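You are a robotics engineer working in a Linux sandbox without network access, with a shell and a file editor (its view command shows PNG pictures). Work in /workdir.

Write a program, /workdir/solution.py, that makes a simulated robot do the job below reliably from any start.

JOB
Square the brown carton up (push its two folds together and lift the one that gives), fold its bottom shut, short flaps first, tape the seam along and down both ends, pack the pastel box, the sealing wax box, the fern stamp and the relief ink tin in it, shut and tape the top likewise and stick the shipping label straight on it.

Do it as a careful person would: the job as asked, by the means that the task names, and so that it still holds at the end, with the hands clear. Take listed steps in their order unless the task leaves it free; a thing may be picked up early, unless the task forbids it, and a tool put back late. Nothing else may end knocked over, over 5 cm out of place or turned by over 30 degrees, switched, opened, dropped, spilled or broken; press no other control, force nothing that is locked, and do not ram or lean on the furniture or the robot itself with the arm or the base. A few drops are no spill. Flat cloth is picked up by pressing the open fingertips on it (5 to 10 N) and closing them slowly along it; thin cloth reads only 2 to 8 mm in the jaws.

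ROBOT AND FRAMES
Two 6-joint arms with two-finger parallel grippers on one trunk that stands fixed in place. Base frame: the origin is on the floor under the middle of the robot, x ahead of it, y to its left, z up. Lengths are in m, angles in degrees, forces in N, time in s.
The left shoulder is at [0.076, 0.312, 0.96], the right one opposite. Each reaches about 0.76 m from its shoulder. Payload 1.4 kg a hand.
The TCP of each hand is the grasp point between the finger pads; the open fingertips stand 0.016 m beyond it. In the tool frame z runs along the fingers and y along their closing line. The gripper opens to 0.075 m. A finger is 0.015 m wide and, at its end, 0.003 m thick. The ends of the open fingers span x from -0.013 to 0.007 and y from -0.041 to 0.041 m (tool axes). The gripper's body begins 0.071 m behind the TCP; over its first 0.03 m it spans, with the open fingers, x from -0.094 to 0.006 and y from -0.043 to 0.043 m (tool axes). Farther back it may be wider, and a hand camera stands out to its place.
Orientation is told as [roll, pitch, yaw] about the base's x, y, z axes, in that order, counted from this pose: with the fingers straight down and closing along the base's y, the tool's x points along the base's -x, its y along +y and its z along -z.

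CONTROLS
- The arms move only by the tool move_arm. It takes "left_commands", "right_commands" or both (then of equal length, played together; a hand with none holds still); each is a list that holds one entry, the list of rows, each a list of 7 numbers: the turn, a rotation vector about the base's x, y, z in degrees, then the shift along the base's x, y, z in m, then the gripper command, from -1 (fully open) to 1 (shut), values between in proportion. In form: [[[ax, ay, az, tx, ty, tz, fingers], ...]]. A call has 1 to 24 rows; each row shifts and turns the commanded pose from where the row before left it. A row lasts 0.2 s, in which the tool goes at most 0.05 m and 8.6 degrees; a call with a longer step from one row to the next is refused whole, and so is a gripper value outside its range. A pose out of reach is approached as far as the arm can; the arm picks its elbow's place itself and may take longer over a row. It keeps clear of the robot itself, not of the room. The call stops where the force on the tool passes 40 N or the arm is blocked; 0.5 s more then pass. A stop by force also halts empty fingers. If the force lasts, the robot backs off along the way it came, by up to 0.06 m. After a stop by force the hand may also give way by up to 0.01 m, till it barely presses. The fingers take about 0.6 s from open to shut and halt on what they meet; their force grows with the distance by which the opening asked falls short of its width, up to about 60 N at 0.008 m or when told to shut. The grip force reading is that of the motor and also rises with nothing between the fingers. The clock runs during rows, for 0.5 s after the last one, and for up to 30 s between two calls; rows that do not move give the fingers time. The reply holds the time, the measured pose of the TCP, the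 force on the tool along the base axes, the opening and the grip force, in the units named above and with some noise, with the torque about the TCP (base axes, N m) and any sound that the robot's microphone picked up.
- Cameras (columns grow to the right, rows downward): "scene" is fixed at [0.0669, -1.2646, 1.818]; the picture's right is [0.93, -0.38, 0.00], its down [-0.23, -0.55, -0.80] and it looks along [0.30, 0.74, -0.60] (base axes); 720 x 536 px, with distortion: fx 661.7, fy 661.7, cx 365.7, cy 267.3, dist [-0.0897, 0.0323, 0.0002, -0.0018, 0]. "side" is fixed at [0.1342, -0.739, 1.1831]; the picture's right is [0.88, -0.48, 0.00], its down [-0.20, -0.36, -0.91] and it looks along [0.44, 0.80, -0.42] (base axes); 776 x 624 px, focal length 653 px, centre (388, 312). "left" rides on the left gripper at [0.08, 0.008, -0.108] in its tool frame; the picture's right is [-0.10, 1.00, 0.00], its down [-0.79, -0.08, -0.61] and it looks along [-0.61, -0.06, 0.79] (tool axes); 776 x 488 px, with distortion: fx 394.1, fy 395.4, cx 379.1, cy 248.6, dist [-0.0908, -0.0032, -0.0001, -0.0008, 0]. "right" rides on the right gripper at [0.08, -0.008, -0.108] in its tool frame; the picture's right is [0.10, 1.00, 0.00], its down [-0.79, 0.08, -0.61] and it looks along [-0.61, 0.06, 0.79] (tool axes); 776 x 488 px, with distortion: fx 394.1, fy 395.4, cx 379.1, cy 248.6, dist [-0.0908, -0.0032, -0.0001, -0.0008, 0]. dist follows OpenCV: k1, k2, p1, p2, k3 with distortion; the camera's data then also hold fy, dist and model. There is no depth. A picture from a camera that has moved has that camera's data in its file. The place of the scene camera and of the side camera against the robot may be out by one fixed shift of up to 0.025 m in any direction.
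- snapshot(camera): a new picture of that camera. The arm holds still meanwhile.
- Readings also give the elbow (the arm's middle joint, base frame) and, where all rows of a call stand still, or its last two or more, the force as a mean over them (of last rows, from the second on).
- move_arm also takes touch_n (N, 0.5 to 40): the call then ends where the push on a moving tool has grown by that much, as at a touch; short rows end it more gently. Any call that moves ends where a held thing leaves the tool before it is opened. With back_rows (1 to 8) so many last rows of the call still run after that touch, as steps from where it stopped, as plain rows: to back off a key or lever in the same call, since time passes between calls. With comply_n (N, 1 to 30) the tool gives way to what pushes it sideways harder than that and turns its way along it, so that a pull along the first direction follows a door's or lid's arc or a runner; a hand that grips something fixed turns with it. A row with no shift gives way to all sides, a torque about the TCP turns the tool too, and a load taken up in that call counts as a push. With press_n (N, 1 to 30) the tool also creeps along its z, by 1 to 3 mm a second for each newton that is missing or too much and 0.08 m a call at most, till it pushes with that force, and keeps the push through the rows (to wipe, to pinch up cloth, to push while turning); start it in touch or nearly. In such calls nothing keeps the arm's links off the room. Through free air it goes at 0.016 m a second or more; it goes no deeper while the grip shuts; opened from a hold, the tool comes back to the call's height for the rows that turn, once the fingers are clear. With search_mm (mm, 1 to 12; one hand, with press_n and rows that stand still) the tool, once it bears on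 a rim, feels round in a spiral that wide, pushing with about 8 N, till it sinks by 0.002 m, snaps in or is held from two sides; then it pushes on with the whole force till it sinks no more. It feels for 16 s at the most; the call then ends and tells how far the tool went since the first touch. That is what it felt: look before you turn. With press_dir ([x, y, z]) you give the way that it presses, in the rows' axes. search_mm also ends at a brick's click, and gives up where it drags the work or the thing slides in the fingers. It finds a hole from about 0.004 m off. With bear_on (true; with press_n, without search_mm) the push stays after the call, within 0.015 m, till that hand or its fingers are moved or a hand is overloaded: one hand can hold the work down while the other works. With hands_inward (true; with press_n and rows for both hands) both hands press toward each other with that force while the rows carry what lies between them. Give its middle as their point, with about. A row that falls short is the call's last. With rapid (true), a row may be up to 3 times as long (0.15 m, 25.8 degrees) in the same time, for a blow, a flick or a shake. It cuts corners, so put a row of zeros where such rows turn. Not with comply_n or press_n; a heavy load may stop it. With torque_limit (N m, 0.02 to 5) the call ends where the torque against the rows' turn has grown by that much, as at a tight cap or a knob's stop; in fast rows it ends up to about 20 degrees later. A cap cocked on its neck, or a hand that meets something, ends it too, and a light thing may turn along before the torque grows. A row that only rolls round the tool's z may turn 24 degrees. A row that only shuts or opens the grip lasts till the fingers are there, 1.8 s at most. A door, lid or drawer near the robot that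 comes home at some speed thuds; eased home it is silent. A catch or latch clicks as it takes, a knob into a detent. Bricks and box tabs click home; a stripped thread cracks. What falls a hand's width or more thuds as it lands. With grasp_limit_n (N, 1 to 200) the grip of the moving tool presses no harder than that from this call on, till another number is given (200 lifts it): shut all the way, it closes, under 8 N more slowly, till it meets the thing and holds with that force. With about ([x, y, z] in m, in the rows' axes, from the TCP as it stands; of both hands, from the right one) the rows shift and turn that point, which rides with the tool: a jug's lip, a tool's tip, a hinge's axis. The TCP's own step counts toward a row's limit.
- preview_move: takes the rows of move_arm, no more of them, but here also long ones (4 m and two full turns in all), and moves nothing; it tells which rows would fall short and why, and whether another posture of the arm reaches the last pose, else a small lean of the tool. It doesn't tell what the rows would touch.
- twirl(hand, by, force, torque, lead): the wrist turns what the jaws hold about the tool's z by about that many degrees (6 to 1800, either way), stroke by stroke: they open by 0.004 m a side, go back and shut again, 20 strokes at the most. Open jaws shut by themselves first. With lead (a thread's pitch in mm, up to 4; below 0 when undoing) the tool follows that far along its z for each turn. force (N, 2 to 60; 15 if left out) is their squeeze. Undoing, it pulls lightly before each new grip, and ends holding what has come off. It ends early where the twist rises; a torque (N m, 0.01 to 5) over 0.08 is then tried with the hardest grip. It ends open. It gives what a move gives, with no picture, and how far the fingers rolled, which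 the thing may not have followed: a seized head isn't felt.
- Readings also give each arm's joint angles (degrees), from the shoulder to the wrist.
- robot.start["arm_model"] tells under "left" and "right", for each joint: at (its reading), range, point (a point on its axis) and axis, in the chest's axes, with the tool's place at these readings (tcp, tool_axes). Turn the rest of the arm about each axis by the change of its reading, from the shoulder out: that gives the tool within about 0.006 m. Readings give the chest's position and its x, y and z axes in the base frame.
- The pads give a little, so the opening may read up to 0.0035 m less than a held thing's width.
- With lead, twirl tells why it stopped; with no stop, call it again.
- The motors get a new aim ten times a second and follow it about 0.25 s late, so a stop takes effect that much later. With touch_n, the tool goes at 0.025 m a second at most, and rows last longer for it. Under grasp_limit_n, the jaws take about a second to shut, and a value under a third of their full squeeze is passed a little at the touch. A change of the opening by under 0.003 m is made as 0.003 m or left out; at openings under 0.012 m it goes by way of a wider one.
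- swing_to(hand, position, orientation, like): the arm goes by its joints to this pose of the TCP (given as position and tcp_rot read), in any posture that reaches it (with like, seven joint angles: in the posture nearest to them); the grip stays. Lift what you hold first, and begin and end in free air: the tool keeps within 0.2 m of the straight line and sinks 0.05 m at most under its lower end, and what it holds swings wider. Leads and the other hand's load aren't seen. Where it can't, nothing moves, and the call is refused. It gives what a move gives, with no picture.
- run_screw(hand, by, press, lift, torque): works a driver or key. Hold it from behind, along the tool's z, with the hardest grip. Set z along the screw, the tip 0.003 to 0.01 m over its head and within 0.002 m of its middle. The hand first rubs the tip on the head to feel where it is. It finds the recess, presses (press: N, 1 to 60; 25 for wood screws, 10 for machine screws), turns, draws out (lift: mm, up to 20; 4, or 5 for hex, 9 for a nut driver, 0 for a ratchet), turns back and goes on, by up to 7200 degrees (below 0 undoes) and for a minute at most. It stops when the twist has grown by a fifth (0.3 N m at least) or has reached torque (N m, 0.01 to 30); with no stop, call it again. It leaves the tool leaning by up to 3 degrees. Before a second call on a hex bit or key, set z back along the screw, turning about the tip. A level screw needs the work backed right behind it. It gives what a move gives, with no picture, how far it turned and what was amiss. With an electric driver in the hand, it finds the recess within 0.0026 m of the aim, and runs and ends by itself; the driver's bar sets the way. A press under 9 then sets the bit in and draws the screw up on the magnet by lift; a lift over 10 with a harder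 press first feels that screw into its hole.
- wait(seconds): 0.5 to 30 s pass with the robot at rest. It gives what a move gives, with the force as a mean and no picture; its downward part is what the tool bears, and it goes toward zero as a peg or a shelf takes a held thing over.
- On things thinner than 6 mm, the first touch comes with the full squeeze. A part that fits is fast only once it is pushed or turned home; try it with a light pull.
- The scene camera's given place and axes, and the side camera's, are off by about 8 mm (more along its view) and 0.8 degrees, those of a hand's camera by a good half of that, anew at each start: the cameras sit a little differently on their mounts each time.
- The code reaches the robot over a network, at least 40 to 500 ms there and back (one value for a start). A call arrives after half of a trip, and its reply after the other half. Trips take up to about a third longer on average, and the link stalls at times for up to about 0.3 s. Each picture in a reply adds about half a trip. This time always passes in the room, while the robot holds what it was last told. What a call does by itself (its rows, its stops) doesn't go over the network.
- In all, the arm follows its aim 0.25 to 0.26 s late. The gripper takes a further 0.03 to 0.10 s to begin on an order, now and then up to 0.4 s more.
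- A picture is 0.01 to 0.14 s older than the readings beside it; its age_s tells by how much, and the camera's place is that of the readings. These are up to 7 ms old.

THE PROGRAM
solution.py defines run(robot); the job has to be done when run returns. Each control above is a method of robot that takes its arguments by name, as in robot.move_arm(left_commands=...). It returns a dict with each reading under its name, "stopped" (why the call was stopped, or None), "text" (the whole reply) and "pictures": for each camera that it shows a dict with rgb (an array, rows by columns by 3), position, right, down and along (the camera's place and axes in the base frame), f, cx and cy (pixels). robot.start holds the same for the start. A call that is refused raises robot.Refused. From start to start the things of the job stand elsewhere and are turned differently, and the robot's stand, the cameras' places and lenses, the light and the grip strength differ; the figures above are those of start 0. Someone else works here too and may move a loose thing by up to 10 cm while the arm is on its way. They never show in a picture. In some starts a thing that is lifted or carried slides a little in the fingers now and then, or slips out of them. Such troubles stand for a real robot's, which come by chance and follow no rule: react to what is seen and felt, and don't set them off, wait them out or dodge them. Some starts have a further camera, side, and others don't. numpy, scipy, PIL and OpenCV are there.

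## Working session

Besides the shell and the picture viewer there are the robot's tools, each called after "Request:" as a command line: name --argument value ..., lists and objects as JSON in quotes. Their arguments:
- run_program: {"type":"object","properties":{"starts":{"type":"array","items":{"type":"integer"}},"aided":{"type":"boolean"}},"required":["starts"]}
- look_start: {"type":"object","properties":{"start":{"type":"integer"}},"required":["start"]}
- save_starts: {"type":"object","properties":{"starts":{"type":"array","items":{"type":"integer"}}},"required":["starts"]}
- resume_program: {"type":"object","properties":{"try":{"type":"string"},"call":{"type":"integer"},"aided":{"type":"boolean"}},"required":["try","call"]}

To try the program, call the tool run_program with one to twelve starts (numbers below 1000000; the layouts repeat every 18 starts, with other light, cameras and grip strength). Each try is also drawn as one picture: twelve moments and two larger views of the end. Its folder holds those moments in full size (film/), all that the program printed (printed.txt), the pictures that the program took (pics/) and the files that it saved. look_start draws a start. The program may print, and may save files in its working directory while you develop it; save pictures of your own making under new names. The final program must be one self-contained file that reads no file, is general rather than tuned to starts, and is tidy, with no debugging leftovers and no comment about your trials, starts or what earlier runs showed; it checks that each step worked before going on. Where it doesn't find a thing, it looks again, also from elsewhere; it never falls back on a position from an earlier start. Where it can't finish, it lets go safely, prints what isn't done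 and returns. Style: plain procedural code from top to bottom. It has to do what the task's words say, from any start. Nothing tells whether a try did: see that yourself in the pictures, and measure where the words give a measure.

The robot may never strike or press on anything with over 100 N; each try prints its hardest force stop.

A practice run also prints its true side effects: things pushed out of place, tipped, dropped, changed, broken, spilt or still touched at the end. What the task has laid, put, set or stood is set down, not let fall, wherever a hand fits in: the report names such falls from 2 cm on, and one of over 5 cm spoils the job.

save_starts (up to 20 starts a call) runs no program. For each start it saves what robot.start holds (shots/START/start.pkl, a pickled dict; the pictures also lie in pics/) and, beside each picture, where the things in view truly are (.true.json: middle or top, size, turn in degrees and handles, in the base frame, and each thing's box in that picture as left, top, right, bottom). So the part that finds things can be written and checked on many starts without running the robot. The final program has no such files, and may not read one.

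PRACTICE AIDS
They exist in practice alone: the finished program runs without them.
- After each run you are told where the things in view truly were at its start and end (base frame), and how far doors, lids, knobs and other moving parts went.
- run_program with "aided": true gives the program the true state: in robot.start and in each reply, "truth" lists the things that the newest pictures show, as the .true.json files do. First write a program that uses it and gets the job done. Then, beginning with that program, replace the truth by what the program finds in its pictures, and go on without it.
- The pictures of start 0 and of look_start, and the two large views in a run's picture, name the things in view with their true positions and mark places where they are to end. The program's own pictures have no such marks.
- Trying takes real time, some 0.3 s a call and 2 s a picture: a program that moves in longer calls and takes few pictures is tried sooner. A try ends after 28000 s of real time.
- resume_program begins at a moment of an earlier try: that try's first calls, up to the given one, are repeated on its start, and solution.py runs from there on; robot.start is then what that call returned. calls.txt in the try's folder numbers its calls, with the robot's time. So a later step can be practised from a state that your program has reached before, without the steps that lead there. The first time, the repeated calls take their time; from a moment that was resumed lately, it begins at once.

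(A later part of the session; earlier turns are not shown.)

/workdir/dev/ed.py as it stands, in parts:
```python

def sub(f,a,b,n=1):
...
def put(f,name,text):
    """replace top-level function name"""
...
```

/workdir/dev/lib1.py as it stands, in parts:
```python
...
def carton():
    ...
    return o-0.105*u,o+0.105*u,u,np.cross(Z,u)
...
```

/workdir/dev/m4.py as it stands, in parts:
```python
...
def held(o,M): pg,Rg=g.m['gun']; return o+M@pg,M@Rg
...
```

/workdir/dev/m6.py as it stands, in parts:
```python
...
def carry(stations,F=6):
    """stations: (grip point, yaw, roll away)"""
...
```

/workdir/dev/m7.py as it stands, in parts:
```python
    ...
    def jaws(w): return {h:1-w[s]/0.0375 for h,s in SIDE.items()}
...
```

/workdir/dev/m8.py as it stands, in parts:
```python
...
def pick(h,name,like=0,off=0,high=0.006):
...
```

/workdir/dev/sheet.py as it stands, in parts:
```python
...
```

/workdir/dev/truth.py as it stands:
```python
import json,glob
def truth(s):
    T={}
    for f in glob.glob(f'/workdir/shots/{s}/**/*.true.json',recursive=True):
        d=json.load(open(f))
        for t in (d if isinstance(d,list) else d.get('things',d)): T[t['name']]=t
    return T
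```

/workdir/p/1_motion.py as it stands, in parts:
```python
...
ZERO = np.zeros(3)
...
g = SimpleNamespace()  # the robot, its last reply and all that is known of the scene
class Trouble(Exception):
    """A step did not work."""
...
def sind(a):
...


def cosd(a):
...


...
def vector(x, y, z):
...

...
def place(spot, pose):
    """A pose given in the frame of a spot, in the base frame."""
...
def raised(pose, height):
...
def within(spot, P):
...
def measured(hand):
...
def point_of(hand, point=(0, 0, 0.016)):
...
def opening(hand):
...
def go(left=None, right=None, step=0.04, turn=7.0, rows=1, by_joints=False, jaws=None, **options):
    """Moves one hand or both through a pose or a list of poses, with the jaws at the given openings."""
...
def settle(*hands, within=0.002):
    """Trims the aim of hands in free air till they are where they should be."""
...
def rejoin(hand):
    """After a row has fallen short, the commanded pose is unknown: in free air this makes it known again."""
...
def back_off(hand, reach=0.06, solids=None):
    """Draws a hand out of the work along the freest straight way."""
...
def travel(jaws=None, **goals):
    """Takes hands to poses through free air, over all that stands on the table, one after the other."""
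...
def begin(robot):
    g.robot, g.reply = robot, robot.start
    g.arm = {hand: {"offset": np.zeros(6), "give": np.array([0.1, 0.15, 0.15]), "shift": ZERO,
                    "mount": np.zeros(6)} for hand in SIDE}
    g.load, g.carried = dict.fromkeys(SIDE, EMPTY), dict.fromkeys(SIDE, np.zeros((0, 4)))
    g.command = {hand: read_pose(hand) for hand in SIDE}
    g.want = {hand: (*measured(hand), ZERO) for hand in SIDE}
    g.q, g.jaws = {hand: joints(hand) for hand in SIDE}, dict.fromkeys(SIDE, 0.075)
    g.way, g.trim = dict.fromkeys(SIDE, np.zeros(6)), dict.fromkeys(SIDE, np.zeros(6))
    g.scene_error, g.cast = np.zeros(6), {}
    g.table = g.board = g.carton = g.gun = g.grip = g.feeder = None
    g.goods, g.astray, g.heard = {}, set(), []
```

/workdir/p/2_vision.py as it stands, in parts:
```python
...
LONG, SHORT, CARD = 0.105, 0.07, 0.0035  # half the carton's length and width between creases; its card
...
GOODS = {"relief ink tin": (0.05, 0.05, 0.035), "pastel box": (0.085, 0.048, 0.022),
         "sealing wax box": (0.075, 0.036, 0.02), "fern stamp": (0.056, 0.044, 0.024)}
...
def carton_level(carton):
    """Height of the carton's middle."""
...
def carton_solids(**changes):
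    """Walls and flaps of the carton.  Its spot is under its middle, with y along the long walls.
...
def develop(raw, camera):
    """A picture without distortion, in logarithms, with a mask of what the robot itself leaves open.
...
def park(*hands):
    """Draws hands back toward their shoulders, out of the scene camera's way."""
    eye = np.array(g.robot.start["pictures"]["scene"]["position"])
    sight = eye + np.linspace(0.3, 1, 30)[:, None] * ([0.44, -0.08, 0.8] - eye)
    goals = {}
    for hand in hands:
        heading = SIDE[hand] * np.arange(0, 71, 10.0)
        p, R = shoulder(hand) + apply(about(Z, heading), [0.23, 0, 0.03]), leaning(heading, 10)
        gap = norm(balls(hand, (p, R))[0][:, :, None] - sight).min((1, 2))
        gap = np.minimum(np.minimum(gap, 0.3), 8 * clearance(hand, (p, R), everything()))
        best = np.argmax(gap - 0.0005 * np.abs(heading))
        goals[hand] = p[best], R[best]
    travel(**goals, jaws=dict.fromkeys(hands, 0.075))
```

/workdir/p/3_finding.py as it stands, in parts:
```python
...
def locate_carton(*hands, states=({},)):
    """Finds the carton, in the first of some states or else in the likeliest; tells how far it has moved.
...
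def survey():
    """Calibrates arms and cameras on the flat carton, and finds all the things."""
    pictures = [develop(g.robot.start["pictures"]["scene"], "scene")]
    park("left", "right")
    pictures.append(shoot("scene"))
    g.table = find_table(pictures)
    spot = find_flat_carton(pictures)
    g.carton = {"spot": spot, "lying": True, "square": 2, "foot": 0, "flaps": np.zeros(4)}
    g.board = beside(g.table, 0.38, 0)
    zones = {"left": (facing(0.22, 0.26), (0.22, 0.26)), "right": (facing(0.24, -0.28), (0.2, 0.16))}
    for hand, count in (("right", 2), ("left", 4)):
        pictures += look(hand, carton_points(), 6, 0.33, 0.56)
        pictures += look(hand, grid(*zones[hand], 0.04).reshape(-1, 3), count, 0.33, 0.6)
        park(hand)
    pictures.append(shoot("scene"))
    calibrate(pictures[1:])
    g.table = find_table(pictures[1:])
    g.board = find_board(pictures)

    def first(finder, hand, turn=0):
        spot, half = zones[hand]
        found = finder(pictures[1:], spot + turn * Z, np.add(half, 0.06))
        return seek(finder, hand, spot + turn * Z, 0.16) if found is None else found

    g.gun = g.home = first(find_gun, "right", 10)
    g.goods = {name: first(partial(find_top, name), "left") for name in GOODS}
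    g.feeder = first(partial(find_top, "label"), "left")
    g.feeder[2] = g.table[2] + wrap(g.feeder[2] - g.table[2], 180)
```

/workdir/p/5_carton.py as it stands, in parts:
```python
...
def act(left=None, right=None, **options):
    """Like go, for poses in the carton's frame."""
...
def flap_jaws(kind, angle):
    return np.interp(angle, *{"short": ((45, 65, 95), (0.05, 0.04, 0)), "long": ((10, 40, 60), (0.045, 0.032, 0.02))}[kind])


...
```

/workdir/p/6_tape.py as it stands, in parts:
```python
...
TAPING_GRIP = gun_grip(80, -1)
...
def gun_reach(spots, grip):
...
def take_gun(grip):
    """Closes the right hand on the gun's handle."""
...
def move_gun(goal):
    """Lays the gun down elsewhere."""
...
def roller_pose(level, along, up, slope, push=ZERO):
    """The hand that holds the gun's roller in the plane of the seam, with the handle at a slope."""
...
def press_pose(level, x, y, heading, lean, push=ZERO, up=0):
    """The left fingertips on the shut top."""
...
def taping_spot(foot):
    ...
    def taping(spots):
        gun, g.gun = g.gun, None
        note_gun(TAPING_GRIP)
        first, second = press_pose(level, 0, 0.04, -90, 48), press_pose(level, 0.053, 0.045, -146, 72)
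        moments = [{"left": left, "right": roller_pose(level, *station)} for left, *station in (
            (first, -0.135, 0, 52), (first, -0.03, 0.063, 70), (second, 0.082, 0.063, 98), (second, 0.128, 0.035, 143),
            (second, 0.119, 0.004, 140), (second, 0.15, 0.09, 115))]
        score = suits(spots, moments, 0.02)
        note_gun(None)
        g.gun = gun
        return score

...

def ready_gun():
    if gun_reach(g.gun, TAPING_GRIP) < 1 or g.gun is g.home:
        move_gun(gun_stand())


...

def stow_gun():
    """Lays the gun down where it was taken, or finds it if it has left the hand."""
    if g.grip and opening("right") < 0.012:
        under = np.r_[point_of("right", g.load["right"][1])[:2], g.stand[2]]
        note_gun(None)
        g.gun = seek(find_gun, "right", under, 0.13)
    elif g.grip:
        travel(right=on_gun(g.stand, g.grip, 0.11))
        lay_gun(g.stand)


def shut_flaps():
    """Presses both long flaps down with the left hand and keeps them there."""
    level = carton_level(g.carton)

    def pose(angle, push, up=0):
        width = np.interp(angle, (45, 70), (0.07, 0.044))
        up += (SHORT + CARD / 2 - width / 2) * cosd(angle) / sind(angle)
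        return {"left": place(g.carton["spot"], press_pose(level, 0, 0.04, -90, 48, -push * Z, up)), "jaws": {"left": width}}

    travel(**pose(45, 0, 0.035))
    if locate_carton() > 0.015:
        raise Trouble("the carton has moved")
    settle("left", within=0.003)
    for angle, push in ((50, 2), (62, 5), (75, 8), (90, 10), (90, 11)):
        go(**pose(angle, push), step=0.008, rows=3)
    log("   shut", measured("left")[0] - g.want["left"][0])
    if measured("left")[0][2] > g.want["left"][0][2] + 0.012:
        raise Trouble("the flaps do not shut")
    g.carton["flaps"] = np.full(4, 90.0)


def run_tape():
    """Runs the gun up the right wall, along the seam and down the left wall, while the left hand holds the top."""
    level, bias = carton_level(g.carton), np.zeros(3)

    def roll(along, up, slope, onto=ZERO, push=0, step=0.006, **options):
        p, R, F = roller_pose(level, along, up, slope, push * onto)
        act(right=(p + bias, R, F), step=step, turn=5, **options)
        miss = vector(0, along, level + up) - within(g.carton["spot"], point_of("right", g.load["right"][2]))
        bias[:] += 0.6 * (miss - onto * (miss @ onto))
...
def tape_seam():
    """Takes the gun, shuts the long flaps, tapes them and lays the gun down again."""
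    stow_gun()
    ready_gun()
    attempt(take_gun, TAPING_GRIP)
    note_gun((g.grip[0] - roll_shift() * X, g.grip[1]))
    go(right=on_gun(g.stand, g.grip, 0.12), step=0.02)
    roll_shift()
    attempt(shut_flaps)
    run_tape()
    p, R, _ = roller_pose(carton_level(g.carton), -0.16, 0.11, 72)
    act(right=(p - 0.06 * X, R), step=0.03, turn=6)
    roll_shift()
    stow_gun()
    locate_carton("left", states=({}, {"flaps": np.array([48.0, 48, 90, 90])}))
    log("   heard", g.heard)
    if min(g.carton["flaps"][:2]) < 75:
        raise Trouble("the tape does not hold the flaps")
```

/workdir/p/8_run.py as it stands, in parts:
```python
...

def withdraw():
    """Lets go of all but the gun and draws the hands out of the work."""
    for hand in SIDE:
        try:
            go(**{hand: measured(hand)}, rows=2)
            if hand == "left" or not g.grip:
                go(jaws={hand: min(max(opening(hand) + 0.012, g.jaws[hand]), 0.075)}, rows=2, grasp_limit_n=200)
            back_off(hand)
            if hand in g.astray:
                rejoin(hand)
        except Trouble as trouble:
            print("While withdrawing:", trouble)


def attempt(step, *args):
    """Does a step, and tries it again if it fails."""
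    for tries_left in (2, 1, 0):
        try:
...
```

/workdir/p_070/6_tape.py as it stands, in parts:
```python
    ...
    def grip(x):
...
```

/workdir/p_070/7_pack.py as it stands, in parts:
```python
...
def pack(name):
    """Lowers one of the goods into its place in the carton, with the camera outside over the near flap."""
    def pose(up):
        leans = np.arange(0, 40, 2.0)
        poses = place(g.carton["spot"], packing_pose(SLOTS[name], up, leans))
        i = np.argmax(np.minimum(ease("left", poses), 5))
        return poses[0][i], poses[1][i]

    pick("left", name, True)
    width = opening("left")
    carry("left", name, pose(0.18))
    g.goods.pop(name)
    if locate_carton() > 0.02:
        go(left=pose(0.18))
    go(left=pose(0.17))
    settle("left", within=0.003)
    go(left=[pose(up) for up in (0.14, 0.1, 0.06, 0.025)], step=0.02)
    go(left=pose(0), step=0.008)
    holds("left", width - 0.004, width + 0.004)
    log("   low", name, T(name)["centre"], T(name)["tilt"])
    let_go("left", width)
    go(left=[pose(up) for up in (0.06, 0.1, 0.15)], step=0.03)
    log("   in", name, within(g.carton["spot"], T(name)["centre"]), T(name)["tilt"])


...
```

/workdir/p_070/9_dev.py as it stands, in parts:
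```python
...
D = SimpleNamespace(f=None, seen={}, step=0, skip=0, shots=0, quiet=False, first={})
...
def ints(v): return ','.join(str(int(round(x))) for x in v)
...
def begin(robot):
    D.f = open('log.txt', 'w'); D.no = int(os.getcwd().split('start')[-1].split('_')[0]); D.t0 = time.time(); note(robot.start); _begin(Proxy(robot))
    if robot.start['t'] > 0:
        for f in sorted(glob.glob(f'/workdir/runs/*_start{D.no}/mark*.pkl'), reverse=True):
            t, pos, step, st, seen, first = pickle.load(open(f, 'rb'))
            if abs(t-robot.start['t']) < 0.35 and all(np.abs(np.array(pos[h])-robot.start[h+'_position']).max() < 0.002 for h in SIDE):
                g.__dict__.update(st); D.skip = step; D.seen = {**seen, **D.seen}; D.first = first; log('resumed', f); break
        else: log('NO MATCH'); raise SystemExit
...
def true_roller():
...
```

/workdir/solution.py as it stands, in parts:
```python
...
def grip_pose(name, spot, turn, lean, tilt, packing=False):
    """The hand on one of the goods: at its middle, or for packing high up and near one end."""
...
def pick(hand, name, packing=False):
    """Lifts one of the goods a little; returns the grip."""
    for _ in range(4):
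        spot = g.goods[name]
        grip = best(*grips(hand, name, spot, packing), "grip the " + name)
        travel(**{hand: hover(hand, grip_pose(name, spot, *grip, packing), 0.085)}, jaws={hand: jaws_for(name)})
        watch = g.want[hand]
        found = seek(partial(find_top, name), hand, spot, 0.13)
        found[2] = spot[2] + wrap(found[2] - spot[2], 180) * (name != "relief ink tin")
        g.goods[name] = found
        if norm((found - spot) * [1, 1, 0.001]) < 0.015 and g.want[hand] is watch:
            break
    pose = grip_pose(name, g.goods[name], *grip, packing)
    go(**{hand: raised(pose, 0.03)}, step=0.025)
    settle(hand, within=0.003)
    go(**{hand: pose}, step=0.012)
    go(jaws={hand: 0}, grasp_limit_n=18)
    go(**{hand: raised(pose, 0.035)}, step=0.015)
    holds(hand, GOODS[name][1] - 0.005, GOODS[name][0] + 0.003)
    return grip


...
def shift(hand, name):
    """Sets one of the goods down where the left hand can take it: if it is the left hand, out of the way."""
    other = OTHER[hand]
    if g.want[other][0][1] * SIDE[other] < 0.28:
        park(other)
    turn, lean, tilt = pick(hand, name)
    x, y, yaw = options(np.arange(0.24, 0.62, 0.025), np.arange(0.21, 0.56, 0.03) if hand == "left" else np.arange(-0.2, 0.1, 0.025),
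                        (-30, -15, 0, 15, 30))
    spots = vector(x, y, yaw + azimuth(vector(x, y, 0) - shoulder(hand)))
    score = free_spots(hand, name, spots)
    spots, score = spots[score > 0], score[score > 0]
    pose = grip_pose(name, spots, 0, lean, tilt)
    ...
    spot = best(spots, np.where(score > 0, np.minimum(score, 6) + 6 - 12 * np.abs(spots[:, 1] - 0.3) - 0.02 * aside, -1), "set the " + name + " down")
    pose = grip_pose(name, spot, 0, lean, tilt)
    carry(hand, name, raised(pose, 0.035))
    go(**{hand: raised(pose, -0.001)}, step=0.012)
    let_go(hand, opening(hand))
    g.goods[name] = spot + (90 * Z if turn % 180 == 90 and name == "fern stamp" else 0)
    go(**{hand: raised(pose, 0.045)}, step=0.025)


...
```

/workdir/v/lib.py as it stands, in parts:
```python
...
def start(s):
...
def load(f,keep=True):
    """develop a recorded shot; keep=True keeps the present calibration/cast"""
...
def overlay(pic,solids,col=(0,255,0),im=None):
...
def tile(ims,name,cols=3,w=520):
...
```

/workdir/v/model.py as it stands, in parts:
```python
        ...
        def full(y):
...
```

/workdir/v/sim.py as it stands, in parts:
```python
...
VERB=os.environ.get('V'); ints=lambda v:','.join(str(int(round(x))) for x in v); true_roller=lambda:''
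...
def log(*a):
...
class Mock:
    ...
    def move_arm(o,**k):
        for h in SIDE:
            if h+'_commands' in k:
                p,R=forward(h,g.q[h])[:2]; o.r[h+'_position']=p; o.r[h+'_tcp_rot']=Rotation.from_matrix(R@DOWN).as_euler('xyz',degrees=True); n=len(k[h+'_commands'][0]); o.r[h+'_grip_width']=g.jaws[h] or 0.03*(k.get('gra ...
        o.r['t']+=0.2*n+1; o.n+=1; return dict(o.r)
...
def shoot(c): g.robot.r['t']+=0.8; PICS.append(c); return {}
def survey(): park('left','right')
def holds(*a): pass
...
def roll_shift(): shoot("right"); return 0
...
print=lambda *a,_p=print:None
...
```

View /workdir/view/t3.jpg

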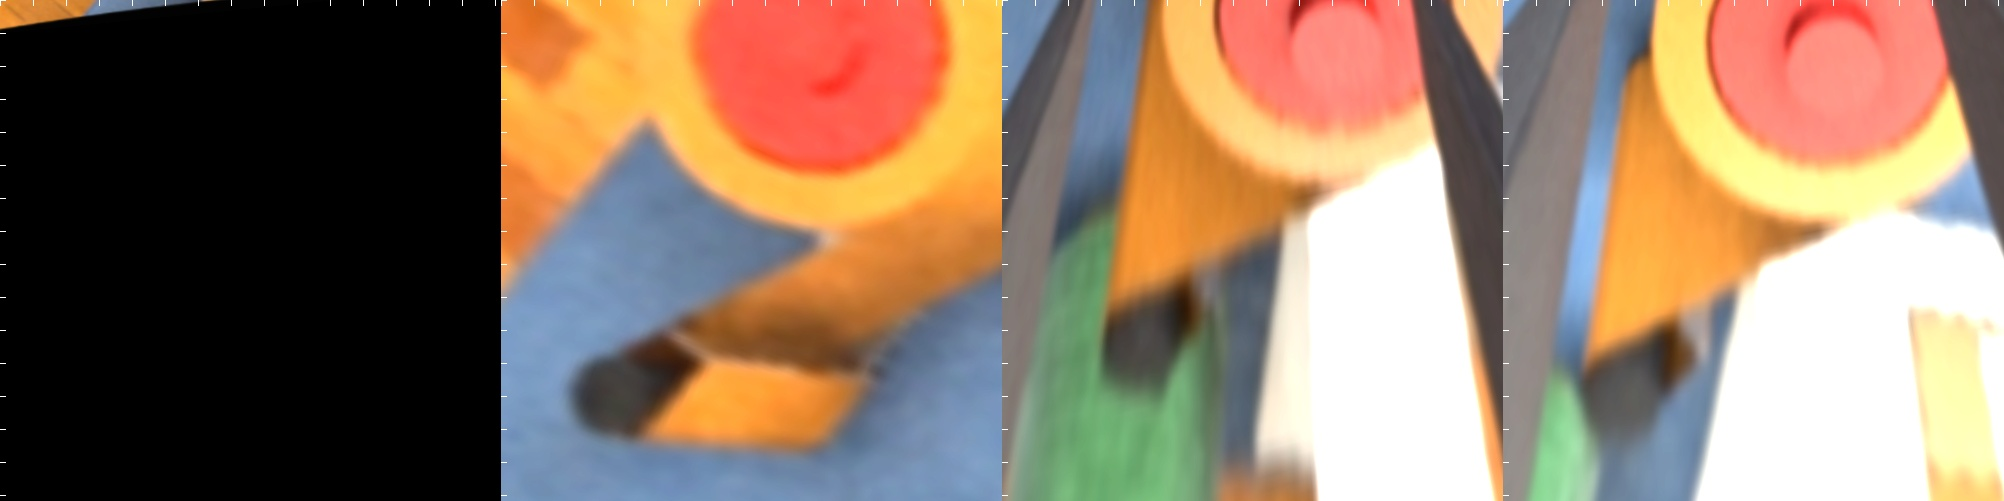

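```bash
cd /workdir; cat > /tmp/t4.py <<'EOF'
exec(open('/workdir/v/lib.py').read())
start(0); ims=[]
for n in (12,13,14,16):
    pic=load(f'/workdir/runs/072_start0/shot{n:03d}.pkl',False); im=overlay(pic,carton_solids()); im[pic['open']<0.5]=im[pic['open']<0.5]*0.6+(0,0,60); ims.append(im)
tile(ims,'t4',2,776)
EOF
python3 /tmp/t4.py; for r in 037 038 039 040 041 042 043 052 053; do for f in runs/${r}_start0/log.txt; do [ -f $f ] && grep -q "snap'" $f && { echo "#### $r"; grep -E "heard|roller|true" $f | cut -c1-110 | head -44; }; done; done | head -150
```

```text
#### 038
   TEXT ['heard: rip']
      roller -115,-1,0 ('-121,0,1', 51) F 3,0,0 
      roller -113,-1,1 ('-121,-2,0', 51) F 2,-2,2 
   TEXT ['heard: rip']
      roller -114,-3,17 ('-122,-1,15', 52) F 1,-2,2 
      roller -114,-4,31 ('-122,-3,29', 52) F 1,-2,2 
      roller -114,-4,46 ('-121,-4,45', 51) F 1,-2,2 
      roller -95,-20,63 ('-99,-15,65', 52) F 1,1,-1 
      roller -94,-16,61 ('-97,-14,64', 56) F -2,-1,0 
   TEXT ['heard: rip']
      roller -97,-10,59 ('-99,-8,64', 61) F -2,-2,-1 
      roller -130,-20,27 ('-134,-24,30', 72) F 0,-1,-1 
   TEXT ['heard: snap']
      roller -130,-41,1 ('-133,-43,4', 75) F 0,0,0 
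      roller -118,-45,-8 ('-120,-46,-5', 76) F -1,-1,2 
      roller -117,-42,-16 ('-121,-42,-13', 80) F 0,-2,2 
#### 040
      roller -116,2,4 ('-123,3,4', 56) F 1,-1,1 
      roller -115,0,21 ('-123,-1,21', 57) F 0,-2,2 
      roller -115,-1,39 ('-122,-1,40', 57) F 0,-2,2 
      roller -117,-1,54 ('-122,-1,56', 59) F -2,-2,2 
      roller -114,0,65 ('-118,1,69', 63) F -1,-1,1 
      roller -96,2,70 ('-99,1,74', 66) F -1,-1,1 
   TEXT ['heard: rip']
      roller -95,-3,60 ('-97,-3,64', 67) F 0,0,-2 
   TEXT ['heard: rip']
      roller -74,0,58 ('-75,-2,64', 67) F 0,-1,-3 
   TEXT ['heard: rip']
      roller -50,0,59 ('-52,-3,63', 67) F 0,-1,-3 
   TEXT ['heard: rip']
   TEXT ['heard: rip']
      roller -19,1,59 ('-19,-2,64', 66) F -1,-2,-1 
      roller 10,1,59 ('12,-1,64', 66) F -1,-1,-2 
      roller 40,0,59 ('41,-3,64', 66) F -1,-1,-2 
      roller 68,-1,60 ('70,-3,64', 66) F -1,-1,-2 
   TEXT ['heard: snap']
      roller 91,0,60 ('93,-3,64', 66) F -1,-1,-2 
      roller 111,1,66 ('113,-3,68', 65) F -1,-1,1 
      roller 127,0,65 ('128,-4,68', 65) F -1,-1,1 
      roller 151,0,67 ('151,-3,68', 65) F 0,0,0 
      roller 170,-1,65 ('170,-6,66', 66) F -1,0,0 
      roller 175,0,68 ('177,-6,69', 55) F -1,0,1 
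      roller 173,1,74 ('175,-4,75', 45) F 1,0,-1 
      roller 179,5,100 ('180,1,104', 30) F 3,2,-3 
      roller 191,5,103 ('191,3,108', 28) F 9,5,-5 
#### 041
   TEXT ['heard: rip']
      roller -114,3,5 ('-122,4,4', 56) F 1,-2,2 
      roller -114,-3,19 ('-122,-2,20', 56) F 1,-2,3 
      roller -114,-3,37 ('-122,-1,37', 57) F 1,-2,2 
      roller -115,0,46 ('-120,0,49', 56) F -1,-2,2 
      roller -118,3,59 ('-122,1,63', 59) F -1,-1,1 
      roller -112,0,63 ('-117,0,66', 63) F -1,-1,0 
      roller -100,0,66 ('-104,-1,70', 66) F -1,-2,2 
   TEXT ['heard: rip, snap']
      roller -125,-19,26 ('-129,-22,29', 72) F -1,-2,1 
      roller -118,-40,-14 ('-123,-40,-11', 79) F -1,-1,2 
      roller -116,-21,-36 ('-121,-22,-34', 86) F 2,-1,2 
      roller -118,-26,-46 ('-122,-34,-43', 90) F 3,-1,2 
      roller -119,-25,-48 ('-122,-39,-44', 91) F 4,0,1 
      roller -121,-24,-47 ('-122,-40,-44', 90) F 3,0,1 
      roller -122,-20,-48 ('-123,-44,-45', 91) F 4,0,0 
      roller -122,-20,-49 ('-122,-43,-47', 92) F 4,0,1 
#### 042
   TEXT ['heard: rip']
      roller -114,0,3 ('-122,3,3', 56) F 2,-2,2 
   TEXT ['heard: rip']
      roller -114,0,22 ('-122,2,21', 56) F 2,-2,2 
   TEXT ['heard: rip']
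      roller -114,1,44 ('-121,3,44', 55) F 1,-3,3 
      roller -115,3,51 ('-120,4,52', 55) F -2,-2,2 
      roller -124,7,56 ('-129,6,58', 59) F -2,-2,2 
      roller -118,4,62 ('-123,4,64', 63) F 0,0,0 
      roller -94,3,64 ('-98,3,67', 66) F -1,-1,1 
      roller -95,3,60 ('-98,3,65', 66) F 1,1,-2 
   TEXT ['heard: rip']
      roller -95,3,59 ('-97,2,64', 67) F 1,0,-4 
   TEXT ['heard: rip']
      roller -76,4,58 ('-76,2,65', 66) F 0,-1,-5 
   TEXT ['heard: rip']
      roller -57,3,58 ('-56,0,65', 65) F 0,-1,-5 
   TEXT ['heard: rip']
      roller -28,4,57 ('-25,1,65', 65) F 0,0,-6 
      roller -15,-1,77 ('-18,-4,80', 66) F -2,-1,2 
      roller 24,-1,75 ('22,-3,77', 66) F -1,-1,1 
   TEXT ['heard: rip']
      roller 21,1,60 ('22,-4,64', 66) F 0,0,-2 
      roller 27,2,58 ('30,-1,64', 65) F 0,0,-6 
   TEXT ['heard: rip']
      roller 61,4,58 ('61,1,63', 66) F 0,-1,-6 
   TEXT ['heard: rip']
      roller 81,1,58 ('83,-2,63', 65) F -1,-1,-5 
      roller 90,-1,61 ('89,-4,63', 65) F -1,-1,-1 
      roller 95,-1,76 ('96,-6,78', 65) F -1,-1,1 
      roller 129,-2,69 ('129,-4,71', 65) F -1,-1,1 
   TEXT ['heard: snap']
      roller 132,1,50 ('132,-2,51', 68) F -1,-1,0 
      roller 123,1,82 ('125,-6,84', 60) F -1,-1,0 
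      roller 62,3,113 ('63,-3,115', 55) F 0,0,0 
      roller -212,80,119 ('-218,78,120', 57) F 0,0,0 
```

View /workdir/view/t4.jpg

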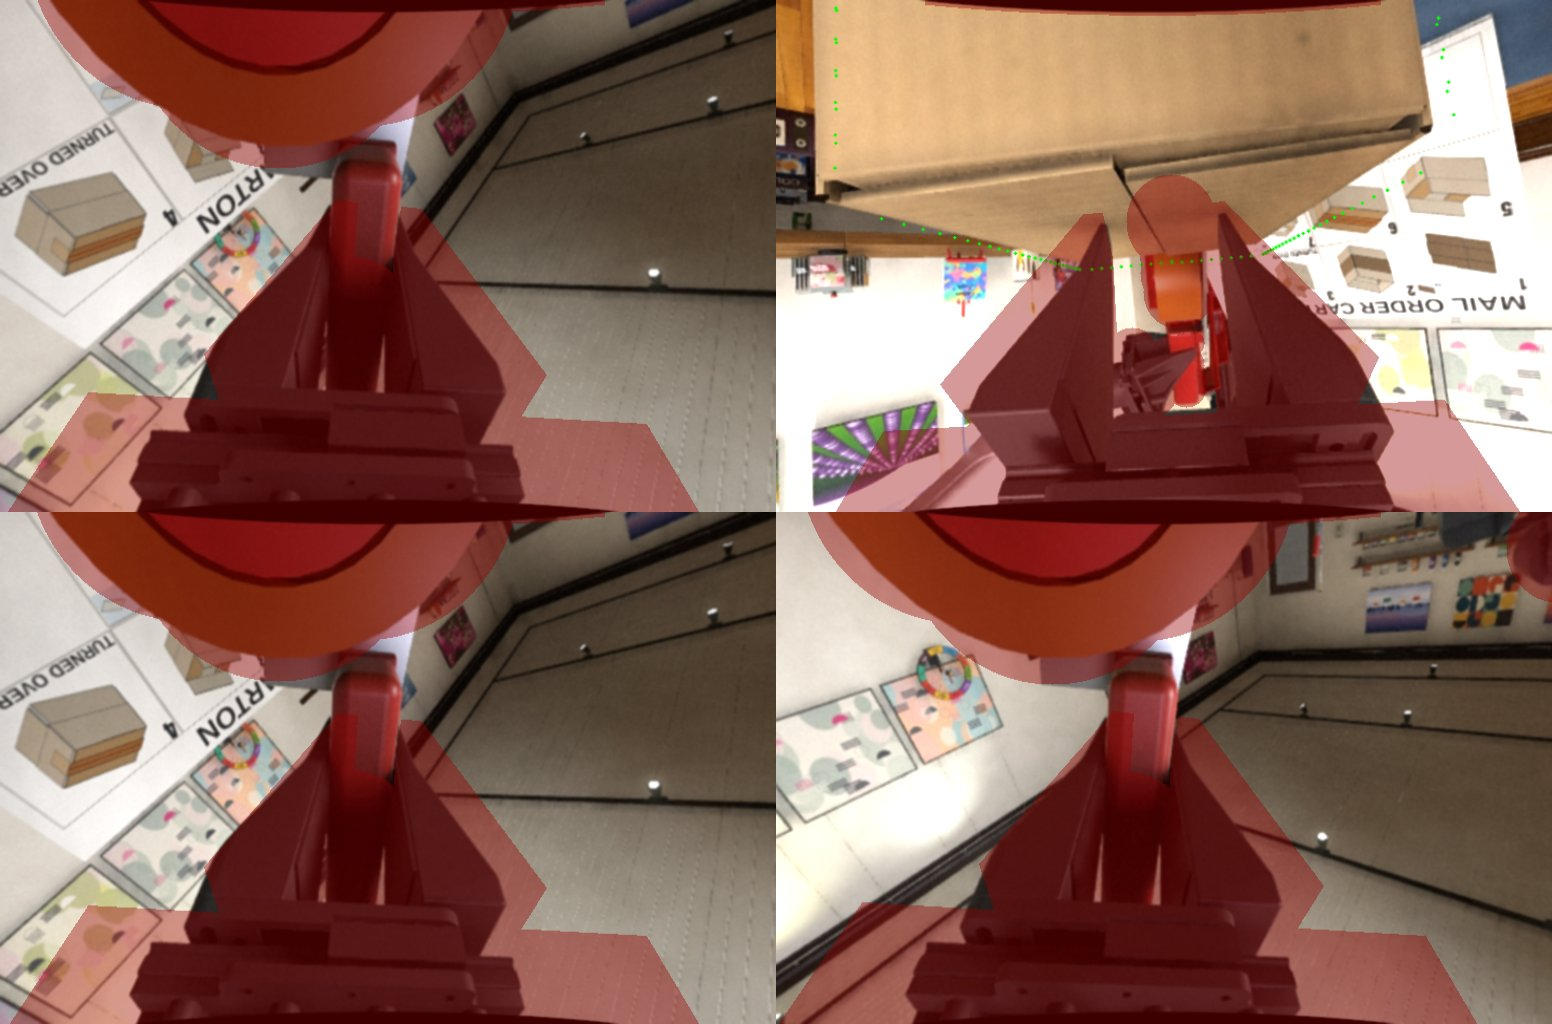

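```bash
cd /workdir; cat > /tmp/e3.py <<'EOF'
exec(open('/workdir/dev/ed.py').read())
sub(5,'((10, 40, 60), (0.045, 0.032, 0.02))','((10, 40, 60), (0.045, 0.03, 0))')
sub(2,'''    eye = np.array(g.robot.start["pictures"]["scene"]["position"])
    sight = eye + np.linspace(0.3, 1, 30)[:, None] * ([0.44, -0.08, 0.8] - eye)
''','''    sight = g.eye + np.linspace(0.3, 1, 30)[:, None] * ([0.44, -0.08, 0.8] - g.eye)
''')
sub(3,'''    pictures = [develop(g.robot.start["pictures"]["scene"], "scene")]
''','''    pictures = [develop(g.robot.start["pictures"]["scene"], "scene")]
    g.eye = pictures[0]["pose"][0]
''')
sub(9,"g.__dict__.update(st); D.skip","g.eye = np.array([0.067, -1.26, 1.82]); g.__dict__.update(st); D.skip")
put(6,'shut_flaps','''
def shut_flaps():
    """Presses both long flaps down with the left hand and keeps them there; tells the carton's level as felt."""
    level = carton_level(g.carton)

    def pose(angle, push, up=0):
        width = np.interp(angle, (45, 70), (0.07, 0.044))
        up += (SHORT + CARD / 2 - width / 2) * cosd(angle) / sind(angle)
        return {"left": place(g.carton["spot"], press_pose(level, 0, 0.04, -90, 48, -push * Z, up)), "jaws": {"left": width}}

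    travel(**pose(45, 0, 0.035))
    if locate_carton() > 0.015:
        raise Trouble("the carton has moved")
    settle("left", within=0.003)
    for angle, push in ((50, 2), (62, 5), (75, 8), (90, 10), (90, 13)):
        go(**pose(angle, push), step=0.008, rows=3)
    higher = measured("left")[0][2] - g.want["left"][0][2]
    if higher > 0.014:
        raise Trouble("the flaps do not shut")
    g.carton["flaps"] = np.full(4, 90.0)
    return level + min(higher, 0.004)
''')
put(6,'run_tape','''
def run_tape(left_level):
    """Runs the gun up the right wall, along the seam and down the left wall, while the left hand holds the top.

    Tells whether the tape was heard to unroll on both walls, and not to part between them.
    """
    level, bias, felt = carton_level(g.carton), np.zeros(3), np.zeros(3)

    def roll(along, up, slope, onto=ZERO, push=0, feel=False, step=0.006, **options):
        p, R, F = roller_pose(level, along, up, slope, push * onto)
        act(right=(p + felt + bias, R, F), step=step, turn=5, **options)
        miss = vector(0, along, level + up) + felt - within(g.carton["spot"], point_of("right", g.load["right"][2]))
        log("      roller", ints(1000 * (vector(0, along, up) - miss)), true_roller())
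        bias[:] += 0.6 * (miss - onto * (miss @ onto))
        felt[:] -= feel * onto * (miss @ onto)

    seam, edge = partial(press_pose, left_level, 0, 0.04, -90, 48), partial(press_pose, left_level, 0.053, 0.045, -146, 72)
    p, R, _ = roller_pose(level, -0.155, 0.04, 56)
    travel(right=place(g.carton["spot"], (p - 0.02 * X, R)))
    roll(-0.14, 0, 52, step=0.015)
    if abs(roll_shift()) > 0.003:
        raise Trouble("the gun has slid in the fingers")
    roll(-0.135, 0, 52)
    g.heard = []
    roll(-0.119, 0, 52, Y, 2, step=0.004, left=seam(-14 * Z - 1.5 * Y))
    roll(-0.119, 0, 52, Y, 4.5, rows=3, left=seam(-15 * Z - 3 * Y))
    roll(-0.119, 0.018, 52, Y, 4.5)
    first, g.heard = g.heard, []
    roll(-0.119, 0.036, 52, Y, 4.5, True)
    roll(-0.122, 0.04, 52, Y, rows=3, left=seam(-12 * Z))
    for station in ((-0.128, 0.06, 58), (-0.116, 0.075, 64), (-0.09, 0.074, 70), (-0.088, 0.064, 70, -Z, 2),
                    (-0.086, 0.063, 70, -Z, 5, True), (-0.08, 0.063, 70, -Z, 6, True), (-0.03, 0.063, 72, -Z, 6, True)):
        roll(*station)
    act(left=[seam(up=0.005), press_pose(left_level, 0.01, 0.05, -90, 52, up=0.03)])
    act(left=press_pose(left_level, 0.06, 0.05, -146, 72, up=0.03), jaws={"left": 0})
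    act(left=edge(up=0.012))
    settle("left", within=0.003)
    act(left=edge(-9 * Z), rows=4)
    roll(0.03, 0.063, 82, -Z, 6, True)
    roll(0.087, 0.063, 98, -Z, 6, True)
    roll(0.089, 0.065, 100, -Z, rows=3)
    for station in ((0.097, 0.074, 115), (0.116, 0.072, 132), (0.129, 0.056, 143), (0.128, 0.037, 144)):
        roll(*station)
    middle, g.heard = g.heard, []
    roll(0.119, 0.035, 144, -Y, 2, left=edge(Y - 13 * Z))
    roll(0.119, 0.033, 144, -Y, 4.5, rows=3, left=edge(2.5 * Y - 15 * Z))
    roll(0.119, 0.018, 144, -Y, 5)
    roll(0.119, 0.002, 143, -Y, 5, True)
    last = g.heard[:]
    roll(0.122, 0, 142, -Y, rows=3, left=edge(-11 * Z))
    for station in ((0.129, 0, 133), (0.131, 0, 125), (0.133, 0, 115), (0.15, 0, 115)):
        roll(*station)
    roll(0.15, 0.1, 115, step=0.015)
    act(left=edge(up=0.005), rows=3)
    act(left=press_pose(left_level, 0.12, 0.08, -146, 65, up=0.06))
    roll(0, 0.13, 80, step=0.03)
    log("   heard", first, middle, last)
    return "rip" in first and "rip" in last and "snap" not in middle + last
''')
sub(6,'''    attempt(shut_flaps)
    run_tape()
''','''    whole = run_tape(attempt(shut_flaps))
''')
sub(6,'''    log("   heard", g.heard)
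    if min(g.carton["flaps"][:2]) < 75:
        raise Trouble("the tape does not hold the flaps")
''','''    if not whole or min(g.carton["flaps"][:2]) < 75:
        raise Trouble("the tape does not hold the flaps from end to end")
''')
sub(6,'''(second, 0.082, 0.063, 98), (second, 0.128, 0.035, 143),
            (second, 0.119, 0.004, 140), (second, 0.15, 0.09, 115))]''','''(second, 0.087, 0.063, 98), (second, 0.128, 0.037, 144),
            (second, 0.119, 0.002, 143), (second, 0.15, 0.1, 115))]''')
EOF
python3 /tmp/e3.py
python3 - <<'EOF'
s=open('/workdir/v/sim.py').read()
s=s.replace("def survey(): park('left','right')","def survey(): g.eye=np.array(g.robot.start['pictures']['scene']['position']); park('left','right')\n_rt=run_tape\ndef run_tape(l): _rt(l); return True\n_mg=move_gun\ndef move_gun(goal):\n    if VERB: OUT.append(f'move_gun {g.gun} {goal} reach {gun_reach(g.gun, TAPING_GRIP)}')\n    _mg(goal)")
open('/workdir/v/sim.py','w').write(s)
EOF
(V=1 timeout 500 python3 v/sim.py 0 > /tmp/s0.txt 2>&1 &) ; V=1 timeout 500 python3 v/sim.py 4; sleep 1; grep -E "spot|@|DONE|GAVE" /tmp/s0.txt
```

```text
--- 4 t=1095 calls=427 pics=138 cpu=102
  clear_goods[79s] 
  move_gun [ 0.275 -0.541 12.105] [ 0.355 -0.693 45.   ] reach -8.113975655126254
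  ready_gun[20s] 
  spot square the carton up 420,-280,-10 4
  square_up[83s] trunkr-6@square_up:166 arms5@square_up:170
  spot lay the carton down 410,-160,-35 5
  lay_for_standing[32s] 
  spot stand the carton 410,-60,0 5
  stand_up[39s] 
  spot stand the carton 410,-60,0 5
  turn_to[0s] 
  fold_short_flaps[56s] arms4@fold_short_flaps:366
  spot tape the carton 450,-100,50 5
  turn_to[30s] 
  fold_long_flaps[39s] arms13@swing_flaps:355
  tape_seam[128s] 
  spot lay the carton down 430,-100,-30 5
  topple[47s] trunkl-11@transfer:233
  spot pack the carton 410,0,0 5
  stand_up[31s] 
  pack[29s] 
  pack[28s] 
  pack[27s] 
  pack[28s] 
  spot stand the carton 440,-60,0 5
  turn_to[24s] 
  fold_short_flaps[56s] arms3@fold_short_flaps:366
  spot tape the carton 450,-40,40 3
  turn_to[25s] 
  fold_long_flaps[38s] arms14@swing_flaps:355
  move_gun [ 0.481 -0.454 45.   ] [ 0.355 -0.693 45.   ] reach -2.4196531349496553
  tape_seam[153s] thingsr-66@move_gun:71 arms-0@run_tape:211
  move_gun [ 0.444 -0.416 45.   ] [ 0.275 -0.541 12.105] reach -5.91363778644579
  move_gun[22s] thingsr-35@move_gun:71
  stick_label[72s] 
  DONE
  spot square the carton up 510,-140,-20 5
  square_up[67s] arms-2@square_up:170 lackl-14@locate_carton:201
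  spot stand the carton 440,-60,0 5
  spot stand the carton 440,-60,0 5
  fold_short_flaps[57s] arms4@fold_short_flaps:366
  spot tape the carton 480,-100,45 5
  fold_long_flaps[43s] arms12@swing_flaps:355
  spot lay the carton down 500,-40,-20 5
  topple[44s] easel-1@transfer:244
  spot pack the carton 430,20,0 5
  spot stand the carton 440,-60,0 5
  fold_short_flaps[59s] arms3@fold_short_flaps:366
  spot tape the carton 480,-100,45 5
  fold_long_flaps[38s] arms13@swing_flaps:355
  DONE
```

```bash
cd /workdir; cat > /tmp/e4.py <<'EOF'
exec(open('/workdir/dev/ed.py').read())
sub(1,'g.gun = g.grip = g.feeder = None','g.gun = g.grip = g.held = g.feeder = None')
sub(9,"g.eye = np.array([0.067, -1.26, 1.82]); ","g.eye = np.array([0.067, -1.26, 1.82]); ")
sub(4,'''    """Lifts one of the goods a little; returns the grip."""''','''    """Lifts one of the goods a little."""''')
sub(4,'''    go(**{hand: raised(pose, 0.035)}, step=0.015)
    holds(hand, GOODS[name][1] - 0.005, GOODS[name][0] + 0.003)
    return grip
''','''    length, width, _ = GOODS[name]
    holds(hand, width - 0.005, length + 0.003)
    g.held = SimpleNamespace(hand=hand, name=name, grip=grip, pose=pose, spot=g.goods.pop(name), width=opening(hand))
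    g.carried[hand] = np.array([(x, 0, 0.012, width / 2) for x in (-length / 3, length / 3)])
    go(**{hand: raised(pose, 0.035)}, step=0.015)
''')
put(4,'let_go','''
def let_go():
    """Opens the hand that has one of the goods, if that is still in it."""
    hand, width = g.held.hand, g.held.width
    holds(hand, width - 0.006, 1)
    g.held, g.carried[hand] = None, np.zeros((0, 4))
    go(jaws={hand: min(width + 0.014, 0.075)}, rows=3, grasp_limit_n=200)


def set_down(spot, pose):
    """Sets what is held down at a spot, with the hand at a pose."""
    hand, name = g.held.hand, g.held.name
    travel(**{hand: raised(pose, 0.035)})
    go(**{hand: raised(pose, -0.001)}, step=0.012)
    let_go()
    g.goods[name] = spot
    go(**{hand: raised(pose, 0.045)}, step=0.025)


def put_back():
    """Sets what is held down where it was taken; if it has left the hand, notes where it may have come down."""
    if g.held and opening(g.held.hand) < g.held.width - 0.006:
        g.goods[g.held.name] = np.r_[point_of(g.held.hand)[:2], 0]
        g.held, g.carried[g.held.hand] = None, np.zeros((0, 4))
    elif g.held:
        set_down(g.held.spot, g.held.pose)
''')
put(4,'carry','')
sub(4,'''    turn, lean, tilt = pick(hand, name)
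''','''    pick(hand, name)
    turn, lean, tilt = g.held.grip
''')
sub(4,'''    pose = grip_pose(name, spot, 0, lean, tilt)
    carry(hand, name, raised(pose, 0.035))
    go(**{hand: raised(pose, -0.001)}, step=0.012)
    let_go(hand, opening(hand))
    g.goods[name] = spot + (90 * Z if turn % 180 == 90 and name == "fern stamp" else 0)
    go(**{hand: raised(pose, 0.045)}, step=0.025)
''','''    set_down(spot + 90 * Z * (turn % 180 == 90), grip_pose(name, spot, 0, lean, tilt))
''')
sub(7,'''    width = opening("left")
    carry("left", name, pose(0.18))
    g.goods.pop(name)
''','''    travel(left=pose(0.18))
''')
sub(7,'''    holds("left", width - 0.004, width + 0.004)
''','')
sub(7,'''    let_go("left", width)''','''    let_go()''')
put(8,'withdraw','''
def withdraw():
    """Draws the hands out of the work and sets down what they carry."""
    def leave(hand):
        go(**{hand: measured(hand)}, rows=2)
        if not len(g.carried[hand]):
            go(jaws={hand: min(max(opening(hand) + 0.012, g.jaws[hand]), 0.075)}, rows=2, grasp_limit_n=200)
        back_off(hand)
        if hand in g.astray:
            rejoin(hand)

    for step in (partial(leave, "left"), partial(leave, "right"), put_back, stow_gun):
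        try:
            step()
        except Trouble as trouble:
            print("While withdrawing:", trouble)
''')
sub(8,'''        withdraw()
        try:
            stow_gun()
        except (Trouble, robot.Refused) as trouble:
            print("The gun is not laid down:", trouble)
''','''        withdraw()
''')
sub(6,'''    stow_gun()
    ready_gun()
    attempt(take_gun, TAPING_GRIP)
''','''    ready_gun()
    take_gun(TAPING_GRIP)
''')
sub(6,'run_tape(attempt(shut_flaps))','run_tape(shut_flaps())')
EOF
python3 /tmp/e4.py
python3 - <<'EOF'
s=open('/workdir/v/sim.py').read()
s=s.replace("or o.r[h+'_grip_width']==0.03)","or o.r[h+'_grip_width']==0.03 or (h=='right' and bool(g.grip)))")
open('/workdir/v/sim.py','w').write(s)
EOF
(timeout 550 python3 v/sim.py 2 36 > /tmp/s0.txt 2>&1 &) ; timeout 550 python3 v/sim.py 5 7; sleep 1; cat /tmp/s0.txt | head -20
```

```text
--- 5 t=58 calls=35 pics=3 cpu=7
  RETRY shift no way within reach to set the pastel box down
  RETRY shift no way within reach to set the pastel box down
  RETRY shift no way within reach to set the pastel box down
  GAVE UP no way within reach to set the pastel box down
--- 7 t=60 calls=35 pics=3 cpu=7
  RETRY shift no way within reach to set the fern stamp down
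  RETRY shift no way within reach to set the fern stamp down
  RETRY shift no way within reach to set the fern stamp down
  GAVE UP no way within reach to set the fern stamp down
--- 2 t=59 calls=35 pics=3 cpu=7
  RETRY shift no way within reach to set the fern stamp down
  RETRY shift no way within reach to set the fern stamp down
  RETRY shift no way within reach to set the fern stamp down
  clear_goods[54s] thingsl-7@pick:66
  GAVE UP no way within reach to set the fern stamp down
Traceback (most recent call last):
  File "/workdir/v/sim.py", line 63, in <module>
    OUT=[]; PICS=[]; layout(s); g.robot=Mock(g.robot.start); g.reply=dict(g.robot.r); t=time.time()
                     ~~~~~~^^^
  File "<string>", line 5, in layout
  File "<string>", line 8, in start
  File "<string>", line 8, in R_
FileNotFoundError: [Errno 2] No such file or directory: '/workdir/shots/36/start.pkl'
```

```bash
cd /workdir; cat > /tmp/e5.py <<'EOF'
exec(open('/workdir/dev/ed.py').read())
sub(4,'''    g.carried[hand] = np.array([(x, 0, 0.012, width / 2) for x in (-length / 3, length / 3)])
''','')
sub(4,'''def let_go():''','''def carry(pose):
    """Takes what is held through free air."""
    length, width, _ = GOODS[g.held.name]
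    g.carried[g.held.hand] = np.array([(x, 0, 0.012, width / 2) for x in (-length / 3, length / 3)])
    travel(**{g.held.hand: pose})


def let_go():''')
sub(4,'''    travel(**{hand: raised(pose, 0.035)})
    go(**{hand: raised(pose, -0.001)}''','''    carry(raised(pose, 0.035))
    go(**{hand: raised(pose, -0.001)}''')
sub(7,'travel(left=pose(0.18))','carry(pose(0.18))')
sub(8,'if not len(g.carried[hand]):','if not (g.held and g.held.hand == hand or g.grip and hand == "right"):')
EOF
python3 /tmp/e5.py; (timeout 550 python3 v/sim.py 2 > /tmp/s0.txt 2>&1 &) ; timeout 550 python3 v/sim.py 5 7; sleep 1; cat /tmp/s0.txt | head -20
```

```text
--- 5 t=1095 calls=426 pics=133 cpu=108
  ready_gun[20s] thingsr-14@move_gun:71
  square_up[81s] arms-24@square_up:170
  fold_short_flaps[55s] arms4@fold_short_flaps:366
  fold_long_flaps[39s] arms13@swing_flaps:355
  topple[54s] trunkl-11@transfer:233
  fold_short_flaps[57s] arms3@fold_short_flaps:366
  fold_long_flaps[38s] arms14@swing_flaps:355
  move_gun[25s] thingsr-28@lay_gun:57
  DONE
--- 7 t=1083 calls=426 pics=130 cpu=69
  square_up[83s] arms-5@square_up:170
  fold_short_flaps[57s] arms4@fold_short_flaps:366
  fold_long_flaps[40s] arms13@swing_flaps:355
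  topple[54s] trunkl-11@transfer:233 easel0@transfer:244
  fold_short_flaps[59s] arms3@fold_short_flaps:366
  fold_long_flaps[38s] arms14@swing_flaps:355
  stick_label[24s] easel-1@stick_label:73
  RETRY stick_label a pose is out of reach
  stick_label[22s] easel-1@stick_label:73
  RETRY stick_label a pose is out of reach
  stick_label[22s] easel-1@stick_label:73
  RETRY stick_label a pose is out of reach
  GAVE UP a pose is out of reach
--- 2 t=1143 calls=445 pics=131 cpu=135
  square_up[83s] arms-4@square_up:170
  fold_short_flaps[57s] arms4@fold_short_flaps:366
  fold_long_flaps[43s] arms12@swing_flaps:355
  topple[52s] easel-1@transfer:244
  fold_short_flaps[59s] arms3@fold_short_flaps:366
  fold_long_flaps[38s] arms13@swing_flaps:355
  RETRY stick_label a pose is out of reach
  RETRY stick_label a pose is out of reach
  RETRY stick_label a pose is out of reach
  GAVE UP a pose is out of reach
```

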